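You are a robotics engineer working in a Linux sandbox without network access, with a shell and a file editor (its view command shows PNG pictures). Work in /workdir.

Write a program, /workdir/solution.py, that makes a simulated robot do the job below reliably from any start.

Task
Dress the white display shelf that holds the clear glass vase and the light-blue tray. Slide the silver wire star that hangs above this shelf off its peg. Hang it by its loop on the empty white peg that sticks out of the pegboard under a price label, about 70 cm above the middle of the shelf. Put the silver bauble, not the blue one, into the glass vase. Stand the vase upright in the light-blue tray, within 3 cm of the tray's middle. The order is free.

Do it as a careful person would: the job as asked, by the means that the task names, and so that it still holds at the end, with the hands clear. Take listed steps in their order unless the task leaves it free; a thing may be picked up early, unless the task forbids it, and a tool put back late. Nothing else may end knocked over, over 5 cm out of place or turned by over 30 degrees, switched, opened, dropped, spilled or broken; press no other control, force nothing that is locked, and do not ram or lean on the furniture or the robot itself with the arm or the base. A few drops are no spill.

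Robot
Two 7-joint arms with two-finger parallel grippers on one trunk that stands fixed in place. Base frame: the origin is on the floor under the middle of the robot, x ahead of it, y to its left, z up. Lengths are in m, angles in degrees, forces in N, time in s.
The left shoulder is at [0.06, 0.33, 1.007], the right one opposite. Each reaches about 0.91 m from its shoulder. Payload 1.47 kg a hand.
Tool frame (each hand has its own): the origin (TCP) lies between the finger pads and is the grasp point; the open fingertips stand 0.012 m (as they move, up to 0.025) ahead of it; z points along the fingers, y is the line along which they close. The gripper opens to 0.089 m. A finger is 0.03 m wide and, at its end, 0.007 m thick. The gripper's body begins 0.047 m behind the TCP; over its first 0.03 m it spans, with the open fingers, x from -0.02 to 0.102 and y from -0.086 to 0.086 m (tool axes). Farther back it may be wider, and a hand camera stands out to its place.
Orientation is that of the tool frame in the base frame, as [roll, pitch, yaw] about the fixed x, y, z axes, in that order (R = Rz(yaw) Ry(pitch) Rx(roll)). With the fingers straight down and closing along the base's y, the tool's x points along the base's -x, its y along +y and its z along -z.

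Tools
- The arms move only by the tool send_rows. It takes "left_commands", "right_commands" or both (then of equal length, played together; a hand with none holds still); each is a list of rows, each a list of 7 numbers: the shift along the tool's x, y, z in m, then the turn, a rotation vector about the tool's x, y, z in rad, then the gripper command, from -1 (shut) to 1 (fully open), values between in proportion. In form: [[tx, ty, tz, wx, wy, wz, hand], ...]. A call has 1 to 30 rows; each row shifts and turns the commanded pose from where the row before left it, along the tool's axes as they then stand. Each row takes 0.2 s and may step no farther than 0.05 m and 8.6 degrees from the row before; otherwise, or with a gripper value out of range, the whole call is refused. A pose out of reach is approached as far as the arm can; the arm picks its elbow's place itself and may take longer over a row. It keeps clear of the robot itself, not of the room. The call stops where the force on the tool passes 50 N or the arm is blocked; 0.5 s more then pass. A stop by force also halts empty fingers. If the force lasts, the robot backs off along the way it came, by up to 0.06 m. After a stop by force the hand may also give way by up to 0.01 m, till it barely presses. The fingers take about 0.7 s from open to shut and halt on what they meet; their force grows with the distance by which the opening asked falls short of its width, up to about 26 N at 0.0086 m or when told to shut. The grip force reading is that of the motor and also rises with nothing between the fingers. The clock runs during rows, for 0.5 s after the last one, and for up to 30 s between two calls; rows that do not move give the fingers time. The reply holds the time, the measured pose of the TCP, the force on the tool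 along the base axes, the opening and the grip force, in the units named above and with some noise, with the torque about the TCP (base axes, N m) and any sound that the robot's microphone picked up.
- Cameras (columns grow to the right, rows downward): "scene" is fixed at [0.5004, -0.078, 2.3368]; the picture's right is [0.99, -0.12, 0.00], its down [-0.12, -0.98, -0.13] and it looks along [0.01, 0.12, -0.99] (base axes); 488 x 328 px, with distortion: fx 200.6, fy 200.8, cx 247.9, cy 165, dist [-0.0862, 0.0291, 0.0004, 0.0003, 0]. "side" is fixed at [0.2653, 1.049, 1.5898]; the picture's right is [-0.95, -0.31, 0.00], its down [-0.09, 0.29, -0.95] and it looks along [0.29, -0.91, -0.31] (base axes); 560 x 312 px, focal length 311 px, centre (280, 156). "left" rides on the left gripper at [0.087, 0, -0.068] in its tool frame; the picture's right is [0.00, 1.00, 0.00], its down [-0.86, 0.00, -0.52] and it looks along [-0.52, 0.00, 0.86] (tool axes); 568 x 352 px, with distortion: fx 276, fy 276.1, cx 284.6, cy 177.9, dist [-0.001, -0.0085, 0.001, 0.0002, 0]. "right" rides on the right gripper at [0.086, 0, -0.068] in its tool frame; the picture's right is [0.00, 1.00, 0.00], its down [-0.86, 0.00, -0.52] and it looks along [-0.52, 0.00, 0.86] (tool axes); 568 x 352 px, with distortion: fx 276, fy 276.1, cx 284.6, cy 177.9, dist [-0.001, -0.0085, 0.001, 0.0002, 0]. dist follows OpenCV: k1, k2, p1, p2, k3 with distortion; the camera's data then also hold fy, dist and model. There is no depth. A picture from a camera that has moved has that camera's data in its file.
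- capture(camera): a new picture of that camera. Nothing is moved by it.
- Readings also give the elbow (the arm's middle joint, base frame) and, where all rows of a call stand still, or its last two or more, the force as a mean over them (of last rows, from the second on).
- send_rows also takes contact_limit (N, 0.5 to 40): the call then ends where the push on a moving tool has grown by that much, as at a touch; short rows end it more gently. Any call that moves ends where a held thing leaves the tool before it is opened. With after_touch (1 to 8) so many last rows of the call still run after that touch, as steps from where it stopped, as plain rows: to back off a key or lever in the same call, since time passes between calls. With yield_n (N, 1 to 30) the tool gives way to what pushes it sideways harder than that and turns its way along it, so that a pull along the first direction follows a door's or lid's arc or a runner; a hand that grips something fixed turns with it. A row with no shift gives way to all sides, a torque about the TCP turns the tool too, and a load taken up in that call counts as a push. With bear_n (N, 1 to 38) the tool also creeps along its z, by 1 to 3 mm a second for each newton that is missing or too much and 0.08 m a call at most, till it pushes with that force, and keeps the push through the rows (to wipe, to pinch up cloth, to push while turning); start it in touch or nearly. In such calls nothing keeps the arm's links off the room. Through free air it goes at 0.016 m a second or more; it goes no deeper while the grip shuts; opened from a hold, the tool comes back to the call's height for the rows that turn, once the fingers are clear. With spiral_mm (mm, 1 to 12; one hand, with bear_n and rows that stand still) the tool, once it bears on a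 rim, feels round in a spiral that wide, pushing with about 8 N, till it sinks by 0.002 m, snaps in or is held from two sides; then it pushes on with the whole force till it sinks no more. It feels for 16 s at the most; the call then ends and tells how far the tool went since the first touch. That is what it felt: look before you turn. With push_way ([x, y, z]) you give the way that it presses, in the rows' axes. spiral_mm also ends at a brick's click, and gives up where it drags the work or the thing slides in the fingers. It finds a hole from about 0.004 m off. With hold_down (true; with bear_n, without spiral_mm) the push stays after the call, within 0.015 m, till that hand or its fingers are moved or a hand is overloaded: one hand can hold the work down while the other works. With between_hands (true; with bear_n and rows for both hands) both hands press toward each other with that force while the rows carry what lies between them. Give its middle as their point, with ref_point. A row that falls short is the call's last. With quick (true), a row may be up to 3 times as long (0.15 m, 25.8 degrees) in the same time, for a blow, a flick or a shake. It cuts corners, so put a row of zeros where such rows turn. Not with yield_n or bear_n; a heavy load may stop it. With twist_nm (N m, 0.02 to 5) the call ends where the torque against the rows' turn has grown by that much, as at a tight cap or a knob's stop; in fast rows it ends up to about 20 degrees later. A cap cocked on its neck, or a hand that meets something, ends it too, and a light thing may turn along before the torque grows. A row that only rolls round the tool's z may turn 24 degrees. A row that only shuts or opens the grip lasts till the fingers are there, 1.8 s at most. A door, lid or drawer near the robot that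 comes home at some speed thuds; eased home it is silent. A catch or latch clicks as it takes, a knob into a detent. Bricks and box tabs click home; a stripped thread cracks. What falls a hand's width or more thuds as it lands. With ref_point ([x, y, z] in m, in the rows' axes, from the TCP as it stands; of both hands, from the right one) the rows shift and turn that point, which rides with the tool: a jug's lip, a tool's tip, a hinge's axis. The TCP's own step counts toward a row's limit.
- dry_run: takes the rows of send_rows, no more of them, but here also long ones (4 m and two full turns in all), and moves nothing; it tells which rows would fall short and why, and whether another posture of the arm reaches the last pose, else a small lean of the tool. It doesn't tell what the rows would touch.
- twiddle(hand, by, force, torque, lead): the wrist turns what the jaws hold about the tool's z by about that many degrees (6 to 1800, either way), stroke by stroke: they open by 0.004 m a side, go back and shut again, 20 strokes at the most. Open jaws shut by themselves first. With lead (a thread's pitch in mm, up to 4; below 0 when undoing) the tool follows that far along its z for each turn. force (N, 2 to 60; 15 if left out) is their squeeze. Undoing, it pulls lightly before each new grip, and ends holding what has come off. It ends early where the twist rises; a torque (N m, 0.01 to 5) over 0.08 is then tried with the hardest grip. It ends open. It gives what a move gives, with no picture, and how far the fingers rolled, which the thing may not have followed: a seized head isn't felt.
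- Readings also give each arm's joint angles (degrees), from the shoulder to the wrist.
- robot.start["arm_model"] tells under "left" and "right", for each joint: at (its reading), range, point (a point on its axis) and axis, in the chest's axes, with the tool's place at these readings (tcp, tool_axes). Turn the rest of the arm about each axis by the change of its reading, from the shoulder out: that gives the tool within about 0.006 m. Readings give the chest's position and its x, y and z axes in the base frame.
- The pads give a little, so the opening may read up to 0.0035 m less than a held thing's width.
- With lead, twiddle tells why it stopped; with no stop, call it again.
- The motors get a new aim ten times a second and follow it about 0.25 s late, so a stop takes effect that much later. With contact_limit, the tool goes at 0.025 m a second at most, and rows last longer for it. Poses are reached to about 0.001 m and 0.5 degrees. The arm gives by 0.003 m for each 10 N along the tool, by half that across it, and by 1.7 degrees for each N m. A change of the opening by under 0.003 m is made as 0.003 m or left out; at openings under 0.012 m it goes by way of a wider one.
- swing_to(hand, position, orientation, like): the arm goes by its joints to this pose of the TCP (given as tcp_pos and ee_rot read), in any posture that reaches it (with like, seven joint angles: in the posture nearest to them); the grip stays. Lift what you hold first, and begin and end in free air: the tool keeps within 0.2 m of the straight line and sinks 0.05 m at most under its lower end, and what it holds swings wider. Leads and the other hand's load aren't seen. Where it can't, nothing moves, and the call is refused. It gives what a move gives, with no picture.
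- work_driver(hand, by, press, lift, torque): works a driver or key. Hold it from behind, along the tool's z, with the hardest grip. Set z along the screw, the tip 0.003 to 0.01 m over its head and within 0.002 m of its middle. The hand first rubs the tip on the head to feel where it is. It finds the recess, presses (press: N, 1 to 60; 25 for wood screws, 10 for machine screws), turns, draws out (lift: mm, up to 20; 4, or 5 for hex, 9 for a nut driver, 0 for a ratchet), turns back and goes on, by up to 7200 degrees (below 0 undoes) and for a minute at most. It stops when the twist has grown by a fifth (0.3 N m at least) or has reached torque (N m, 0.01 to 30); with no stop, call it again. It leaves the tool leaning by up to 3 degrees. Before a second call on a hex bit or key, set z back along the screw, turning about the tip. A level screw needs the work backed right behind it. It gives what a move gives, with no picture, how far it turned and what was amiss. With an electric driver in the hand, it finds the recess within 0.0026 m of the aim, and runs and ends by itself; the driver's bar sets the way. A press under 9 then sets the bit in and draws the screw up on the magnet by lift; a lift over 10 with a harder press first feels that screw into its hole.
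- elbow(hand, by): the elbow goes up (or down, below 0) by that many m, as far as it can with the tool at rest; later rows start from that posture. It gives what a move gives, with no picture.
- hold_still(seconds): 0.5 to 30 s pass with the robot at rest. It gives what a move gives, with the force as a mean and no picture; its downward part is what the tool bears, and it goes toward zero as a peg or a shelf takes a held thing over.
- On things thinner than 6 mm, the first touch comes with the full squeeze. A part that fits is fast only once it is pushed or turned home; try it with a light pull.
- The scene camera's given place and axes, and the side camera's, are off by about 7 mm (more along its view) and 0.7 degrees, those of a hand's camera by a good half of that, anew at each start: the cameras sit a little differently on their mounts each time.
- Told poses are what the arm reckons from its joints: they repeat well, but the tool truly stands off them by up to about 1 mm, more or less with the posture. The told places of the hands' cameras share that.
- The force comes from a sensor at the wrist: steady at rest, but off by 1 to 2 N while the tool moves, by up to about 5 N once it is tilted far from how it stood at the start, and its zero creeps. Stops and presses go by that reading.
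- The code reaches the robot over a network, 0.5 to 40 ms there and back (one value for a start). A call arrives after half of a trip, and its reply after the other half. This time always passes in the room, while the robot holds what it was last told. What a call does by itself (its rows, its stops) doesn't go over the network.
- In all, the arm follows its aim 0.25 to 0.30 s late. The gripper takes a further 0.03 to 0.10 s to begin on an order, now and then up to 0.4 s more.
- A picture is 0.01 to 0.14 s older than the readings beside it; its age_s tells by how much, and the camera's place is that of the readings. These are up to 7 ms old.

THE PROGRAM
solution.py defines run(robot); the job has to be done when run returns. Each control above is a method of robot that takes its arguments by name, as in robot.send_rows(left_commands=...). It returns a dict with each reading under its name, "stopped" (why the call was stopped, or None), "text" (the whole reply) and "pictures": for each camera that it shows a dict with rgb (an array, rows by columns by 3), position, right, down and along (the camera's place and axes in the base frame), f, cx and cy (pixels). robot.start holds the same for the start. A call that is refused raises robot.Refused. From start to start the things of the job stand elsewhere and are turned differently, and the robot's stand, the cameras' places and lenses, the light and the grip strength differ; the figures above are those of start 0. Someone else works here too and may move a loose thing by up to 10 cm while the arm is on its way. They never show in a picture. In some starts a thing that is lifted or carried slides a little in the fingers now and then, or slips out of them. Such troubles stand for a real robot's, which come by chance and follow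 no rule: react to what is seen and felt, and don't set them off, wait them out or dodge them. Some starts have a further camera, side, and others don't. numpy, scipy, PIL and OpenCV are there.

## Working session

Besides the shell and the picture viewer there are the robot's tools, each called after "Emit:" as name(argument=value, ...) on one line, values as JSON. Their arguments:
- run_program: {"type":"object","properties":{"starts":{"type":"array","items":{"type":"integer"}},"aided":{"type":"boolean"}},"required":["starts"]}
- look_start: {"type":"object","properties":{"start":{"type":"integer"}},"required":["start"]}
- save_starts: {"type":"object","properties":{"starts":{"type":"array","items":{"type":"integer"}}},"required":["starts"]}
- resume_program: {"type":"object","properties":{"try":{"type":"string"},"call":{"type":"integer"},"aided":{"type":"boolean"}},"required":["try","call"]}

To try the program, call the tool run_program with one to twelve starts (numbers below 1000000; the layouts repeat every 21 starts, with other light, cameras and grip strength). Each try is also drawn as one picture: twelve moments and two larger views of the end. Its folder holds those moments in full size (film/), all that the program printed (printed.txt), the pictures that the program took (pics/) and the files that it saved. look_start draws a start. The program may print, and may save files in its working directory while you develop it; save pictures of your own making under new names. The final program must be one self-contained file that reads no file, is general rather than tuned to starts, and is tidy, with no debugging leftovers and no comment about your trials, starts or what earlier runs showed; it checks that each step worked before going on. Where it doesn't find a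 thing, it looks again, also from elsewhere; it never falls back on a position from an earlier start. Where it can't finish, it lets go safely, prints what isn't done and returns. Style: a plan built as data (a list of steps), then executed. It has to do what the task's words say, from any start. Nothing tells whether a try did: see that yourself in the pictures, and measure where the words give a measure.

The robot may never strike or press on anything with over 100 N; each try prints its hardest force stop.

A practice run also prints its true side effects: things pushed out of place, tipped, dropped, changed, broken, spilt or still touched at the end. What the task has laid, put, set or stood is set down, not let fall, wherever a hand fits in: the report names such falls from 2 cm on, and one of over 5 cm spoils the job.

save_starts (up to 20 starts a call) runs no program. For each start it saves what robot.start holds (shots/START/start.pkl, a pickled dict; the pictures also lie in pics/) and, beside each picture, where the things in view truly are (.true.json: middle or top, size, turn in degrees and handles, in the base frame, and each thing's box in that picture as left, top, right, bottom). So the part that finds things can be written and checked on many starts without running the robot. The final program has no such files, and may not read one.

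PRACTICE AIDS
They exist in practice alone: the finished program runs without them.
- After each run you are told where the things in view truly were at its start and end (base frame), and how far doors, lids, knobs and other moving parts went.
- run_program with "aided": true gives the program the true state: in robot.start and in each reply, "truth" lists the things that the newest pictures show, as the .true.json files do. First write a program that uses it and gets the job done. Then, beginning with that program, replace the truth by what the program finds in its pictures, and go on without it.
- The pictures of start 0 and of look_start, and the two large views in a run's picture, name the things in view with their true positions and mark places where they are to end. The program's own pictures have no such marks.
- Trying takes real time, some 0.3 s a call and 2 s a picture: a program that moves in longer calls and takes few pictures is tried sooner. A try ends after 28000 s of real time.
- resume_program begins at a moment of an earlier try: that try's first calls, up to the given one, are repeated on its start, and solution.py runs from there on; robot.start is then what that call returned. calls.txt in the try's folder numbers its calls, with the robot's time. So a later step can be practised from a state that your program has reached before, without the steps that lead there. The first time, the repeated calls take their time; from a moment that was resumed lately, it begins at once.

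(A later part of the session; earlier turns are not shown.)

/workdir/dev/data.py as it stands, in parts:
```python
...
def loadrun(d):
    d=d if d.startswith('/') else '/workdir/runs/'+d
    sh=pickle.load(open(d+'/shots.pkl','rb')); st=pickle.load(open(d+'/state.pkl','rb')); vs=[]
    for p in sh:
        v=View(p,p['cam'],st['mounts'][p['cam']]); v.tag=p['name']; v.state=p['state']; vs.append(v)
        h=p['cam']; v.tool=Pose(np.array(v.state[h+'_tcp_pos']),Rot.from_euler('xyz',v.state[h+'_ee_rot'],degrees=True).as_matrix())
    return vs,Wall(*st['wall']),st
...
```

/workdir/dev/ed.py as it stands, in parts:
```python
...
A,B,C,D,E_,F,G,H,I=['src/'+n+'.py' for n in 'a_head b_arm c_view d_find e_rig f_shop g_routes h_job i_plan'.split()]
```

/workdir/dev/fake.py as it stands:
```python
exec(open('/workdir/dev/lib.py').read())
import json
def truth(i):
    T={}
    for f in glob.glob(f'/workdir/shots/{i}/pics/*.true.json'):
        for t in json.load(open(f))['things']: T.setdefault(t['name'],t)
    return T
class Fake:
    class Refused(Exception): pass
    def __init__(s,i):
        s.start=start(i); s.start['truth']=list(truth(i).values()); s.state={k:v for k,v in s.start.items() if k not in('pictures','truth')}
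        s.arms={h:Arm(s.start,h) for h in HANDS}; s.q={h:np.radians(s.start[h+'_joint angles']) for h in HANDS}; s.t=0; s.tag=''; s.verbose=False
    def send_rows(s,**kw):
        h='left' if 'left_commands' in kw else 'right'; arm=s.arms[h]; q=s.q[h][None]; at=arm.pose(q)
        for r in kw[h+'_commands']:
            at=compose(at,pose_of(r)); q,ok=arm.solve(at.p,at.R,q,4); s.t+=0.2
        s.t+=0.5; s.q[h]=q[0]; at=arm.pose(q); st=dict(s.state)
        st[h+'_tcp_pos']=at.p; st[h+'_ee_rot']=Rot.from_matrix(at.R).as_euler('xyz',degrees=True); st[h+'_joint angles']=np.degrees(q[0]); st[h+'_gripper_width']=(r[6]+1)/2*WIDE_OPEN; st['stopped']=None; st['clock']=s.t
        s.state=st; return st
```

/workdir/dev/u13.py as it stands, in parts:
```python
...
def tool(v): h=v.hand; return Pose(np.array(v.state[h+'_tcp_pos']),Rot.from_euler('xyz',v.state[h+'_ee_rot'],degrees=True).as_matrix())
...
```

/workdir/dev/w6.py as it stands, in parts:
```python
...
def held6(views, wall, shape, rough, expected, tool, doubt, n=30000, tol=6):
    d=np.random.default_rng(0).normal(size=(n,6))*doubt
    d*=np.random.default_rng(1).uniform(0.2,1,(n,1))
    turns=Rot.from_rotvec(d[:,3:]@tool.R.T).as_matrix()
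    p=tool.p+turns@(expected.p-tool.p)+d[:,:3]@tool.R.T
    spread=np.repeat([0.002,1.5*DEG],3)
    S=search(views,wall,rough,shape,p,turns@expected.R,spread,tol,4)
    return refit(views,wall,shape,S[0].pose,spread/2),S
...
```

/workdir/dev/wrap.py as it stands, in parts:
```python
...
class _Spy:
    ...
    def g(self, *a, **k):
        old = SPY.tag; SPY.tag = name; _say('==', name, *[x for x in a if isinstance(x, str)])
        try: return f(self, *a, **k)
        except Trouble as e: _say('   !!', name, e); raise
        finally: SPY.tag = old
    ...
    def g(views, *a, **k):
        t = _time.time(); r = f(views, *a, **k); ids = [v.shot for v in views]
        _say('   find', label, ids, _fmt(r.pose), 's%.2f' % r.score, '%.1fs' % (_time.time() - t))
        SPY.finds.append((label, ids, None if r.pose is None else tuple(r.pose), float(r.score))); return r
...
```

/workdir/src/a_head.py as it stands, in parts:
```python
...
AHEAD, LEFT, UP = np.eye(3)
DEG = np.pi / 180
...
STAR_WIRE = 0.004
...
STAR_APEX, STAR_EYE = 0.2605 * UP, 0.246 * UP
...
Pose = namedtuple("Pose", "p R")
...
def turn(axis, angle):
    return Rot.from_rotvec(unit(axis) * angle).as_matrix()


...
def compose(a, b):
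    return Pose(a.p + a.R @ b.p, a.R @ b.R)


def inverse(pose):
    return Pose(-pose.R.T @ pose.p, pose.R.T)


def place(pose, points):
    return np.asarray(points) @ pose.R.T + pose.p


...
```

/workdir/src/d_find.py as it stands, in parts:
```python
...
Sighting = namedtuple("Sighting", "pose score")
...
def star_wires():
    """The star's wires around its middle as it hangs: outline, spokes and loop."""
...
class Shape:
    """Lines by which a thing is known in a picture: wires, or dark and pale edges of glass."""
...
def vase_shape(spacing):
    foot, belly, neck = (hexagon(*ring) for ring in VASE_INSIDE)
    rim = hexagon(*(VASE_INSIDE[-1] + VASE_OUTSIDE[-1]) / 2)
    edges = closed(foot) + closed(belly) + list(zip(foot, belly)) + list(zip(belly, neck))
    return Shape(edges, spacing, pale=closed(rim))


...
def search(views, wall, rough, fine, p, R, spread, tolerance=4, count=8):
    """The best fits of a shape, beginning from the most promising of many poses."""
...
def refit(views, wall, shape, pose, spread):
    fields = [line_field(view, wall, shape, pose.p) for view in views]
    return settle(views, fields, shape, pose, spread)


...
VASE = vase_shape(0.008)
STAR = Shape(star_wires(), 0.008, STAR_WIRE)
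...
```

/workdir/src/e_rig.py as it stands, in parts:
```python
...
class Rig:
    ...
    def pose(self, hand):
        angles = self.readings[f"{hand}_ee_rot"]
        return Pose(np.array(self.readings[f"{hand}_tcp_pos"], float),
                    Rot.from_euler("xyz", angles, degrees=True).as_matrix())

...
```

```bash
cd /workdir && cat dev/wrap.py dev/w6.py dev/w7.py dev/f2.py dev/data.py dev/moved.py; ls runs | tail -30
```

```text
# ---- development wrapper (not part of the final program)
import pickle as _pickle, time as _time, traceback as _tb
SPY = None
def _say(*a): print(*a, file=SPY.log, flush=True)
def _fmt(p): return '%s %s' % (np.round(p.p, 4).tolist(), np.degrees(Rot.from_matrix(p.R).as_rotvec()).round(1).tolist()) if p is not None else None
class _Spy:
    def __init__(s, robot):
        s._r = robot; s.start = robot.start; s.Refused = robot.Refused; s.shots = []; s.calls = []; s.tag = 'start'
        s.last = {k: v for k, v in robot.start.items() if k not in ('pictures', 'truth', 'arm_model')}; s.n = 0
        s.log = open('log.txt', 'w'); s.finds = []
    def keep(s, c, p, truth):
        p = dict(p); p.update(cam=c, name=s.tag, truth=truth, state=s.last, call=s.n); s.shots.append(p)
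    def __getattr__(s, name):
        def call(**kw):
            try: rep = getattr(s._r, name)(**kw)
            except s.Refused as e:
                print('   REFUSED', name, str(e)[:150], file=s.log, flush=True); s.n += 1; raise
            s.n += 1
            if 'left_tcp_pos' in rep: s.last = {k: v for k, v in rep.items() if k not in ('pictures', 'truth')}
            if name == 'capture':
                s.keep(kw['camera'], rep['pictures'][kw['camera']], rep.get('truth'))
                print(s.n, 'shot', len(s.shots) - 1, kw['camera'], s.tag, file=s.log, flush=True)
            else:
                h = kw.get('hand') or ('left' if 'left_commands' in kw else 'right' if 'right_commands' in kw else None); l = s.last
                extra = '%d rows lim %s' % (len(kw[h + '_commands']), kw.get('contact_limit')) if name == 'send_rows' else ''
                heard = [x for x in rep['text'].split('\n') if 'heard' in x]
                if h: print(s.n, 't', l['clock'], h, extra, l[h + '_tcp_pos'], 'q', [round(a) for a in l[h + '_joint angles']], 'F', l[h + '_force'], 'w', l[h + '_gripper_width'], 'g', l[h + '_grasp_force'], rep['stopped'] or '', *heard, file=s.log, flush=True)
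                else: print(s.n, 't', l['clock'], name, l.get('left_mean force'), l.get('right_mean force'), *heard, file=s.log, flush=True)
            return rep
        return call
def _wrap_method(cls, name):
    f = getattr(cls, name)
    def g(self, *a, **k):
        old = SPY.tag; SPY.tag = name; _say('==', name, *[x for x in a if isinstance(x, str)])
        try: return f(self, *a, **k)
        except Trouble as e: _say('   !!', name, e); raise
        finally: SPY.tag = old
    g.__name__ = name; setattr(cls, name, g)
def _wrap_finder(label, f):
    def g(views, *a, **k):
        t = _time.time(); r = f(views, *a, **k); ids = [v.shot for v in views]
        _say('   find', label, ids, _fmt(r.pose), 's%.2f' % r.score, '%.1fs' % (_time.time() - t))
        SPY.finds.append((label, ids, None if r.pose is None else tuple(r.pose), float(r.score))); return r
    return g
for _n in list(vars(Job)):
    if _n not in ('__init__', 'carried', 'carry', 'mouth', 'tray_floor', 'entries', 'holding', 'peg_at', 'pick_path') and callable(getattr(Job, _n)) and not _n.startswith('_'): _wrap_method(Job, _n)
for _n in ('find_wall', 'find_star_and_pegs', 'measure_peg', 'scan_shelf', 'spot'): _wrap_method(Shop, _n)
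for _k, (_f, _e) in list(FINDERS.items()): FINDERS[_k] = (_wrap_finder(_k, _f), _e)
find_held = _wrap_finder('held', find_held)
_sb = shows_bauble
def _score(views, vase, on_blue):
    aside = np.arange(-0.021, 0.022, 0.0015); places = vase.p + grid(aside, aside, [VASE_INSIDE[0, 1] + BAUBLE_RADIUS])
    return outline_scores(views, bauble_outline, 0.003, -0.04 if on_blue else 0.02, places, None).max()
def shows_bauble(views, vase, on_blue):
    _say('   within', [v.shot for v in views], bool(on_blue), '%.2f' % _score(views, vase, on_blue)); return _sb(views, vase, on_blue)
_regard_star = Job.regard_star
def _rs(self):
    old = SPY.tag; SPY.tag = 'own'; self.rig.picture(self.hold.hand); SPY.finds.append(('grasp', [len(SPY.shots) - 1], tuple(self.hold.grasp), 0.0)); SPY.tag = old; _regard_star(self)
Job.regard_star = _rs
_picture = Rig.picture
def _pic(self, hand):
    v = _picture(self, hand); v.shot = len(SPY.shots) - 1; SPY.rig = self; return v
Rig.picture = _pic
_among = Rig.choose_among
def _am(self, hands, routes, **k):
    t = _time.time(); c = _among(self, hands, routes, **k); _say('   choose', hands, len(routes), c and (c.hand, round(c.cost, 1)), '%.1fs' % (_time.time() - t)); return c
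Rig.choose_among = _am
_init = Shop.__init__
def _in(self, *a): _init(self, *a); SPY.shop = self
Shop.__init__ = _in
_inner = run
def run(robot):
    global SPY
    SPY = _Spy(robot); t0 = _time.time(); c0 = _time.process_time()
    try: _inner(SPY)
    except Exception: _tb.print_exc()
    finally:
        _pickle.dump(SPY.shots, open('shots.pkl', 'wb'))
        _pickle.dump(dict(finds=SPY.finds, mounts=SPY.rig.mounts, wall=tuple(SPY.shop.wall or ()), things={k: tuple(v) for k, v in SPY.shop.things.items()}), open('state.pkl', 'wb'))
        print('calls', SPY.n, 'shots', len(SPY.shots), 'clock', SPY.last.get('clock'), 'real %.0f cpu %.0f' % (_time.time() - t0, _time.process_time() - c0))
exec(open('/workdir/dev/data.py').read())
def held6(views, wall, shape, rough, expected, tool, doubt, n=30000, tol=6):
    d=np.random.default_rng(0).normal(size=(n,6))*doubt
    d*=np.random.default_rng(1).uniform(0.2,1,(n,1))
    turns=Rot.from_rotvec(d[:,3:]@tool.R.T).as_matrix()
    p=tool.p+turns@(expected.p-tool.p)+d[:,:3]@tool.R.T
    spread=np.repeat([0.002,1.5*DEG],3)
    S=search(views,wall,rough,shape,p,turns@expected.R,spread,tol,4)
    return refit(views,wall,shape,S[0].pose,spread/2),S
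rough=Shape(star_wires(),0.016,STAR_WIRE)
def rel(s,exp,tool):
    e=(place(s.pose,STAR_EYE)-place(exp,STAR_EYE))*1000; r=np.degrees(Rot.from_matrix(exp.R.T@s.pose.R).as_rotvec())
    return 'eye%s rpy%s s%.2f'%(e.round().astype(int),r.round(1),s.score)
if __name__=='__main__':
  for d in sorted(glob.glob('runs/017_start*')):
    vs,wall,st=loadrun(d[5:]); F=st['finds']; k=[i for i,f in enumerate(F) if f[0]=='grasp'][0]
    own=vs[F[k][1][0]]; exp=compose(own.tool,inverse(Pose(*F[k][2]))); oth=vs[F[k+1][1][0]]
    doubt=np.array([0.006,0.001,0.006,8*DEG,10*DEG,2*DEG]); o=[]
    t0=time.time()
    for V in ([own],[oth],[own,oth]): o.append(rel(held6(V,wall,STAR,rough,exp,own.tool,doubt)[0],exp,own.tool))
    print(d[-2:],'w%.4f cam%+.0f'%(own.state[own.hand+'_gripper_width'],own.tool.R[2,0]),' | '.join(o),'%.0fs'%(time.time()-t0),flush=True)
exec(open('/workdir/dev/w6.py').read().split("if __name__")[0])
rng=np.random.default_rng(5)
def jolt(exp,tool,d):
    T=Rot.from_rotvec(tool.R@d[3:]).as_matrix(); return Pose(tool.p+T@(exp.p-tool.p)+tool.R@d[:3],T@exp.R)
for d in sorted(glob.glob('runs/017_start*')):
    vs,wall,st=loadrun(d[5:]); F=st['finds']; k=[i for i,f in enumerate(F) if f[0]=='grasp'][0]
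    own=vs[F[k][1][0]]; exp=compose(own.tool,inverse(Pose(*F[k][2])))
    doubt=np.array([0.006,0.001,0.006,8*DEG,10*DEG,2*DEG]); ref=held6([own],wall,STAR,rough,exp,own.tool,doubt)[0].pose; o=[]
    for j in range(5):
        e=jolt(ref,own.tool,rng.uniform(-1,1,6)*[0.008,0.001,0.008,12*DEG,20*DEG,2*DEG]); s=held6([own],wall,STAR,rough,e,own.tool,doubt,n=40000,tol=7)[0]
        o.append('%.0f/%.2f'%(1000*np.linalg.norm(place(s.pose,STAR_EYE)-place(ref,STAR_EYE)),s.score))
    f=[f for f in F if f[0]=='held'][0]; v=vs[f[1][0]]; ref=Pose(*f[2]); o.append('| vase')
    for j in range(4):
        e=jolt(ref,v.tool,rng.uniform(-1,1,6)*[0.008,0.001,0.008,2*DEG,15*DEG,2*DEG]); s=held6([v],wall,VASE,VASE,e,v.tool,doubt*[1,1,1,0.3,1,1],n=20000,tol=7)[0]
        o.append('%.0f/%.2f'%(1000*np.linalg.norm(s.pose.p-ref.p),s.score))
    print(d[-2:],*o,flush=True)
exec(open('/workdir/dev/fake.py').read())
def setup(i):
    r=Fake(i); rig=Rig(r); T=truth(i); shop=Shop(rig); pg=np.array(T['picture peg']['top']); X=pg[0]+0.11; shop.wall=Wall(X,0.76)
    rig.room=rig.room.plus(**furniture(shop.wall,pg[1])); I=np.eye(3)
    for h in HANDS:
        ex=rig.pose(h).p[0]-(X-0.44)
        if ex>0: rig.glide(h,shifted(rig.pose(h),-ex*AHEAD))
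    hub=np.array(T['wire star']['centre'])-0.0515*UP
    shop.note('star',Pose(hub,turn(AHEAD,DEG))); shop.note('old peg',Pose(np.r_[X-0.31,(hub+STAR_APEX)[1:]],I)); shop.note('new peg',Pose(pg+[-0.11,0,-0.0035],I))
    v=T['faceted glass vase']; shop.note('vase',Pose(np.r_[v['centre'][:2],0.76],turn(UP,v['yaw']*DEG)))
    t=T['weighing tray floor']; shop.note('tray',Pose(np.r_[t['top'][:2],0.76],turn(UP,t['yaw']*DEG)))
    B=pickle.load(open('/workdir/dev/balls.pkl','rb'))[i]
    shop.note('silver bauble',Pose(np.r_[B[0][:2],0.79],I)); shop.note('blue bauble',Pose(np.r_[B[1][:2],0.79],I))
    for h in HANDS: shop.rest(h)
    return r,rig,shop
def show(c,t0):
    return 'NONE %.0fs'%(time.time()-t0) if c is None else '%s c%.1f z%s %.0fs'%(c.hand[0],c.cost,c.poses[1].R[:,2].round(1),time.time()-t0)
if __name__=='__main__':
  for i in eval(sys.argv[1]):
    r,rig,shop=setup(i); th=shop.things; goal=th['tray'].p+TRAY_FLOOR*UP; out=[]
    t0=time.time(); P=vase_paths(rig.room,th['vase'],goal); c=rig.choose_among(HANDS,carrying(vase_grasps(),P,0.06),touching=['vase'],opening=RIM_OPENING); out.append('vase p%.1f '%min(p.cost for p in P)+show(c,t0))
    for when in ('before','after'):
        if when=='after': shop.note('vase',Pose(goal,np.eye(3)))
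        t0=time.time(); o=when
        for h in HANDS:
            c2=rig.choose(h,release_routes(th['vase'].p+VASE_HEIGHT*UP,0.006*UP,None),touching=['vase'],opening=BAUBLE_OPENING)
            c=c2 and rig.choose(h,bauble_routes(th['silver bauble'].p),touching=['silver bauble'],opening=BAUBLE_OPENING)
            if c: o+=' %s %.1f+%.1f'%(h[0],c.cost,c2.cost)
        out.append(o+' %.0fs'%(time.time()-t0))
    t0=time.time(); ex=star_exits(th['star'],th['old peg']); en=star_entries(rig.room,shop.wall,th['new peg'])
    P=[Route(p.cost,[th['star'],ex[0],*p.poses]) for p in star_crossings(ex[1],en)]
    c=rig.choose_among(HANDS,carrying(star_grasps(),P,0.07),touching=['star','old peg','new peg'],opening=WIRE_OPENING); out.append('star e%.1f '%en[0].cost+show(c,t0)+(' cam %+.0f'%c.poses[1].R[2,0] if c else ''))
    print(i,' | '.join(out),flush=True)
exec(open('/workdir/dev/fake.py').read())
def survey_dir(i): return sorted(glob.glob(f'/workdir/runs/01[012]_start{i}'))[-1]
def load(d):
    sh=pickle.load(open(d+'/shots.pkl','rb')); vs=[]
    for p in sh:
        v=View(p,p['cam'],np.zeros(6)); v.tag=p['name']; v.truth=p['truth']; v.state=p['state']; vs.append(v)
    f=d+'/cal.pkl'
    if not os.path.exists(f):
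        X=max((guess_board(v,np.arange(0.55,1.1,0.002)) for v in vs[:2]),key=lambda g:g[0])[1][0]
        pickle.dump(calibrate(vs[:18],X),open(f,'wb'))
    m,b=pickle.load(open(f,'rb'))
    for v in vs: v.set_mount(m[v.hand])
    return vs,m,b
def things(vs):
    T={}; balls=[]
    for v in vs:
        for t in (v.truth['things'] if isinstance(v.truth,dict) else v.truth or []):
            if t['name']=='round bauble' and not any(np.allclose(t['centre'],b,atol=0.01) for b in balls): balls.append(t['centre'])
            T.setdefault(t['name'],t)
    T['balls']=balls; return T
def u8(a): return np.clip(a,0,255).astype(np.uint8)
def draw(v,segs,S=2,col=(255,0,0),im=None):
    if im is None: im=cv2.resize(u8(v.rgb),None,fx=S,fy=S,interpolation=cv2.INTER_CUBIC)
    for a,b in segs:
        if v.depth(a)>0.02 and v.depth(b)>0.02:
            uv=((v.project(np.array([a,b]))+0.5)*S-0.5)*16; cv2.line(im,tuple(uv[0].astype(int)),tuple(uv[1].astype(int)),col,1,cv2.LINE_AA,4)
    return im
def loadrun(d):
    d=d if d.startswith('/') else '/workdir/runs/'+d
    sh=pickle.load(open(d+'/shots.pkl','rb')); st=pickle.load(open(d+'/state.pkl','rb')); vs=[]
    for p in sh:
        v=View(p,p['cam'],st['mounts'][p['cam']]); v.tag=p['name']; v.state=p['state']; vs.append(v)
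        h=p['cam']; v.tool=Pose(np.array(v.state[h+'_tcp_pos']),Rot.from_euler('xyz',v.state[h+'_ee_rot'],degrees=True).as_matrix())
    return vs,Wall(*st['wall']),st
def fm(s): return '%s %s s%.2f'%(s.pose.p.round(4),np.degrees(Rot.from_matrix(s.pose.R).as_rotvec()).round(1),s.score) if s.pose else 'none'
def vase_lines(pose):
    foot,belly,neck=(place(pose,hexagon(*r)) for r in VASE_INSIDE); return closed(foot)+closed(belly)+closed(neck)+list(zip(foot,belly))+list(zip(belly,neck))
exec(open('/workdir/dev/data.py').read())
B=pickle.load(open('/workdir/dev/balls.pkl','rb'))
for d in sorted(glob.glob('runs/%s_start*'%sys.argv[1])):
    n=int(d.split('start')[1]); T=truth(n%21); st=pickle.load(open(d+'/state.pkl','rb')); o=[]
    ref={'vase':T['faceted glass vase']['centre'],'tray':T['weighing tray floor']['top'],'silver bauble':B[n%21][0],'blue bauble':B[n%21][1],'star':T['wire star']['centre']}
    for name,p in ref.items():
        e=[np.linalg.norm(f[2][0][:2]-np.array(p)[:2]) for f in st['finds'] if f[0]==name and f[2] and f[3]>FINDERS[name][1]]
        if name=='vase': e=[np.linalg.norm(f[2][0][:2]-np.array(p)[:2]) for f in st['finds'] if f[0]==name and f[3]>0.27 and np.linalg.norm(f[2][0][:2]-st['things']['tray'][0][:2])>0.03]
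        if name=='star': e=e[:2]
        if e and max(e)>0.012: o.append((name,np.round(e,3).tolist()))
    if o: print(d,o)
014_start0
014_start22
015_start21
015_start23
015_start24
015_start25
016_start26
016_start27
016_start28
016_start29
016_start30
016_start31
016_start32
016_start33
016_start34
016_start35
016_start36
016_start37
017_start38
017_start39
017_start40
017_start41
017_start42
017_start45
017_start46
017_start48
017_start49
017_start51
017_start52
017_start53
```

```bash
cd /workdir && rm -rf src_017 && cp -r src src_017 && cat dev/ed.py && cat > dev/w8.py <<'E'
# held vase: present grid search vs the general 6-DoF search, against the vase's place after set-down
exec(open('/workdir/dev/w6.py').read().split("if __name__")[0])
rv=vase_shape(0.016)
for d in sorted(glob.glob('runs/01[67]_start*')):
    vs,wall,st=loadrun(d[5:]); F=st['finds']
    H=[i for i,f in enumerate(F) if f[0]=='held' and vs[f[1][0]].tag=='regard' and f[2][0][2]<0.9]
    if not H: print(d,'none'); continue
    f=F[H[-1]]; after=[g for g in F[H[-1]:] if g[0]=='vase' and g[3]>0.27]
    if not after: continue
    ref=after[0][2][0]; v=vs[f[1][0]]; old=Pose(*f[2])
    exp=Pose(np.r_[st['things']['tray'][0][:2],old.p[2]],turn(UP,np.arctan2(old.R[1,0],old.R[0,0])))
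    o=[]
    for r,doubt in ((rv,np.array([0.006,0.001,0.006,2.5*DEG,10*DEG,2*DEG])),):
        t0=time.time(); s=held6([v],wall,VASE,r,exp,v.tool,doubt,n=40000,tol=7)[0]
        o.append('%s z%.3f tilt%.1f s%.2f %.0fs'%(((s.pose.p-ref)[:2]*1000).round(),s.pose.p[2],np.degrees(np.arccos(s.pose.R[2,2])),s.score,time.time()-t0))
    print(d[5:],len(H),'old',((old.p-ref)[:2]*1000).round(),'z%.3f tilt%.1f s%.2f'%(old.p[2],np.degrees(np.arccos(old.R[2,2])),f[3]),'| new',*o,'| final-tray',((ref-st['things']['tray'][0])[:2]*1000).round(),flush=True)
E
python3 dev/w8.py
```

```text
def sub(f,a,b):
    f='/workdir/'+f; s=open(f).read(); assert s.count(a)==1,(f,a,s.count(a)); open(f,'w').write(s.replace(a,b))
A,B,C,D,E_,F,G,H,I=['src/'+n+'.py' for n in 'a_head b_arm c_view d_find e_rig f_shop g_routes h_job i_plan'.split()]
runs/016_start26 none
runs/016_start27 none
runs/016_start28 none
runs/016_start29 none
runs/016_start30 none
runs/016_start31 none
runs/016_start32 none
runs/016_start33 none
runs/016_start34 none
runs/016_start35 none
runs/016_start36 none
runs/016_start37 none
runs/017_start38 none
runs/017_start39 none
runs/017_start40 none
runs/017_start41 none
runs/017_start42 none
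runs/017_start45 none
runs/017_start46 none
runs/017_start48 none
runs/017_start49 none
runs/017_start51 none
runs/017_start52 none
runs/017_start53 none
```

```bash
cd /workdir && sed -i "s/ and vs\[f\[1\]\[0\]\].tag=='regard'//" dev/w8.py && python3 dev/w8.py
```

```text
016_start26 1 old [-1.  1.] z0.792 tilt0.7 s0.58 | new [-1.  1.] z0.792 tilt0.7 s0.58 1s | final-tray [-1. -1.]
016_start27 1 old [-1. -0.] z0.793 tilt0.9 s0.61 | new [-4. -1.] z0.789 tilt1.3 s0.68 1s | final-tray [ 1. -0.]
016_start28 1 old [-1. -2.] z0.790 tilt0.3 s0.59 | new [-1. -1.] z0.791 tilt0.3 s0.59 1s | final-tray [ 4. -0.]
016_start29 2 old [-0.  0.] z0.788 tilt0.0 s0.57 | new [-0.  0.] z0.788 tilt0.0 s0.57 1s | final-tray [1. 0.]
016_start30 1 old [-2. -3.] z0.788 tilt1.2 s0.66 | new [-2. -3.] z0.788 tilt1.1 s0.66 1s | final-tray [-1.  0.]
016_start31 1 old [ 0. -1.] z0.788 tilt0.9 s0.66 | new [ 0. -1.] z0.788 tilt0.9 s0.66 1s | final-tray [-0. -1.]
016_start32 1 old [-2.  1.] z0.788 tilt0.7 s0.59 | new [-3.  1.] z0.784 tilt1.9 s0.51 1s | final-tray [ 1. -1.]
016_start33 1 old [-3.  0.] z0.788 tilt0.9 s0.72 | new [-2.  0.] z0.788 tilt0.9 s0.72 1s | final-tray [1. 1.]
016_start34 1 old [-2.  1.] z0.788 tilt1.1 s0.67 | new [-1. -0.] z0.788 tilt0.9 s0.66 1s | final-tray [-1. -0.]
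016_start35 1 old [-4. -0.] z0.785 tilt1.0 s0.60 | new [-2.  0.] z0.786 tilt0.4 s0.61 1s | final-tray [-1. -0.]
016_start36 1 old [-3. -0.] z0.790 tilt0.6 s0.61 | new [-2. -0.] z0.790 tilt0.6 s0.61 1s | final-tray [ 2. -1.]
016_start37 1 old [0. 1.] z0.788 tilt1.1 s0.61 | new [0. 1.] z0.789 tilt1.0 s0.61 1s | final-tray [ 2. -3.]
017_start38 2 old [-9. -0.] z0.789 tilt0.2 s0.56 | new [-3.  4.] z0.788 tilt3.2 s0.57 1s | final-tray [8. 1.]
017_start39 1 old [-1. -2.] z0.786 tilt1.3 s0.54 | new [-1. -2.] z0.786 tilt1.3 s0.54 1s | final-tray [-2. -0.]
017_start40 1 old [-1.  0.] z0.791 tilt0.7 s0.63 | new [-1.  0.] z0.791 tilt0.6 s0.63 1s | final-tray [2. 2.]
017_start41 1 old [-3.  1.] z0.787 tilt0.5 s0.55 | new [-5.  0.] z0.787 tilt1.2 s0.54 1s | final-tray [ 2. -3.]
017_start42 1 old [-4. -1.] z0.785 tilt2.6 s0.66 | new [-3.  1.] z0.789 tilt1.1 s0.69 1s | final-tray [-0. -2.]
017_start45 2 old [-2. -2.] z0.796 tilt0.3 s0.61 | new [-2. -2.] z0.796 tilt0.3 s0.61 1s | final-tray [3. 3.]
017_start46 1 old [-1.  0.] z0.789 tilt0.6 s0.67 | new [-2. -2.] z0.781 tilt2.0 s0.59 0s | final-tray [0. 0.]
017_start48 1 old [-2. -0.] z0.791 tilt0.8 s0.64 | new [-2. -0.] z0.791 tilt0.8 s0.64 0s | final-tray [1. 4.]
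017_start49 1 old [-3. -2.] z0.787 tilt1.1 s0.61 | new [-3. -1.] z0.790 tilt0.9 s0.65 0s | final-tray [-1. -1.]
017_start51 1 old [-3. -0.] z0.787 tilt0.8 s0.58 | new [-3. -0.] z0.787 tilt0.8 s0.58 0s | final-tray [1. 0.]
017_start52 1 old [-1. -2.] z0.779 tilt1.1 s0.60 | new [-3. -3.] z0.772 tilt1.2 s0.52 0s | final-tray [ 2. -1.]
017_start53 1 old [-3.  1.] z0.787 tilt1.0 s0.58 | new [-4.  1.] z0.778 tilt1.3 s0.48 0s | final-tray [-2.  1.]
```

```bash
cd /workdir && cat > dev/w9.py <<'E'
exec(open('/workdir/dev/data.py').read())
def held7(views, wall, shape, rough, expected, tool, doubt, n, tol, rep=2):
    random=np.random.default_rng(0); found=[]
    spread=np.repeat([0.002,1.5*DEG],3)
    for share in rep:
        d=random.normal(size=(n,6))*doubt*share*random.uniform(0.2,1,(n,1))
        turns=Rot.from_rotvec(d[:,3:]@tool.R.T).as_matrix()
        p=tool.p+turns@(expected.p-tool.p)+d[:,:3]@tool.R.T
        found+=search(views,wall,rough,shape,p,turns@expected.R,spread,max(2,round(tol*share)),3)
    best=max(found,key=lambda s:s.score)
    return refit(views,wall,shape,best.pose,spread/2)
rv=vase_shape(0.016); rs=Shape(star_wires(),0.016,STAR_WIRE)
DV=np.array([0.006,0.001,0.006,2.5*DEG,10*DEG,2*DEG]); DS=np.array([0.006,0.001,0.006,8*DEG,10*DEG,2*DEG])
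rng=np.random.default_rng(5)
def jolt(exp,tool,d):
    T=Rot.from_rotvec(tool.R@d[3:]).as_matrix(); return Pose(tool.p+T@(exp.p-tool.p)+tool.R@d[:3],T@exp.R)
def iterate(v,wall,shape,rough,e,doubt,n=20000):
    random=np.random.default_rng(0); spread=np.repeat([0.002,1.5*DEG],3); best=Sighting(e,-1); tool=v.tool
    for share,tol in ((1,7),(0.5,4),(0.3,3)):
        d=random.normal(size=(n,6))*doubt*share*random.uniform(0.2,1,(n,1))
        turns=Rot.from_rotvec(d[:,3:]@tool.R.T).as_matrix()
        p=tool.p+turns@(best.pose.p-tool.p)+d[:,:3]@tool.R.T
        s=search([v],wall,rough,shape,p,turns@best.pose.R,spread,tol,3)[0]
        best=max(best,s,key=lambda s:s.score)
    return refit([v],wall,shape,best.pose,spread/2)
if __name__=='__main__':
 for d in sorted(glob.glob('runs/01[67]_start*'))[6:]:
    vs,wall,st=loadrun(d[5:]); F=st['finds']
    H=[i for i,f in enumerate(F) if f[0]=='held' and f[2][0][2]<0.9]
    f=F[H[-1]]; after=[g for g in F[H[-1]:] if g[0]=='vase' and g[3]>0.27]
    ref=after[0][2][0]; v=vs[f[1][0]]; old=Pose(*f[2])
    exp=Pose(np.r_[st['things']['tray'][0][:2],old.p[2]],turn(UP,np.arctan2(old.R[1,0],old.R[0,0])))
    o=[]; t0=time.time()
    for j in range(4):
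        e=exp if j==0 else jolt(old,v.tool,rng.uniform(-1,1,6)*[0.008,0.001,0.008,2*DEG,12*DEG,2*DEG])
        s=iterate(v,wall,VASE,rv,e,DV); o.append('%.0f/%.2f'%(1000*np.linalg.norm(s.pose.p-old.p),s.score))
    K=[i for i,f in enumerate(F) if f[0]=='grasp']
    if K:
        own=vs[F[K[0]][1][0]]; exp=compose(own.tool,inverse(Pose(*F[K[0]][2]))); r=iterate(own,wall,STAR,rs,exp,DS); o.append('| star %.2f'%r.score)
        for j in range(4):
            e=jolt(r.pose,own.tool,rng.uniform(-1,1,6)*[0.008,0.001,0.008,12*DEG,20*DEG,2*DEG]); s=iterate(own,wall,STAR,rs,e,DS)
            o.append('%.0f/%.2f'%(1000*np.linalg.norm(place(s.pose,STAR_EYE)-place(r.pose,STAR_EYE)),s.score))
    print(d[5:],'old s%.2f'%f[3],*o,'%.0fs'%(time.time()-t0),flush=True)
E
python3 dev/w9.py
```

```text
016_start32 old s0.59 0/0.59 0/0.59 0/0.59 0/0.59 4s
016_start33 old s0.72 0/0.72 0/0.72 0/0.72 0/0.72 4s
016_start34 old s0.67 1/0.66 0/0.67 0/0.67 0/0.67 4s
016_start35 old s0.60 2/0.61 1/0.61 2/0.61 2/0.61 4s
016_start36 old s0.61 0/0.61 0/0.61 0/0.61 0/0.61 4s
016_start37 old s0.61 0/0.61 0/0.61 0/0.61 0/0.61 4s
017_start38 old s0.56 8/0.51 7/0.57 7/0.57 0/0.56 | star 0.43 0/0.43 0/0.43 0/0.43 0/0.43 14s
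017_start39 old s0.54 0/0.54 0/0.54 0/0.54 0/0.54 | star 0.36 0/0.36 0/0.36 0/0.36 0/0.36 13s
017_start40 old s0.63 0/0.63 1/0.63 0/0.63 0/0.63 | star 0.47 0/0.47 0/0.47 0/0.47 0/0.47 14s
017_start41 old s0.55 0/0.55 0/0.55 0/0.55 0/0.55 | star 0.53 0/0.53 0/0.53 0/0.53 0/0.53 13s
017_start42 old s0.66 4/0.69 4/0.69 4/0.69 4/0.69 | star 0.46 0/0.46 0/0.46 0/0.46 0/0.46 10s
017_start45 old s0.61 0/0.61 0/0.61 0/0.61 0/0.61 | star 0.35 0/0.35 1/0.34 0/0.35 0/0.35 13s
017_start46 old s0.67 0/0.67 0/0.67 0/0.67 0/0.67 | star 0.38 0/0.38 1/0.38 0/0.38 0/0.38 13s
017_start48 old s0.64 0/0.64 0/0.64 0/0.64 0/0.64 | star 0.48 0/0.48 0/0.48 0/0.48 0/0.48 14s
017_start49 old s0.61 7/0.64 3/0.65 3/0.64 3/0.65 | star 0.36 0/0.36 0/0.36 1/0.36 0/0.36 14s
017_start51 old s0.58 0/0.58 0/0.58 0/0.58 0/0.58 | star 0.43 0/0.43 0/0.43 0/0.43 0/0.43 14s
017_start52 old s0.60 2/0.59 2/0.60 2/0.60 2/0.61 | star 0.47 0/0.47 0/0.47 0/0.47 0/0.47 14s
017_start53 old s0.58 0/0.58 0/0.58 0/0.58 0/0.58 | star 0.40 0/0.40 0/0.40 0/0.40 0/0.40 14s
```

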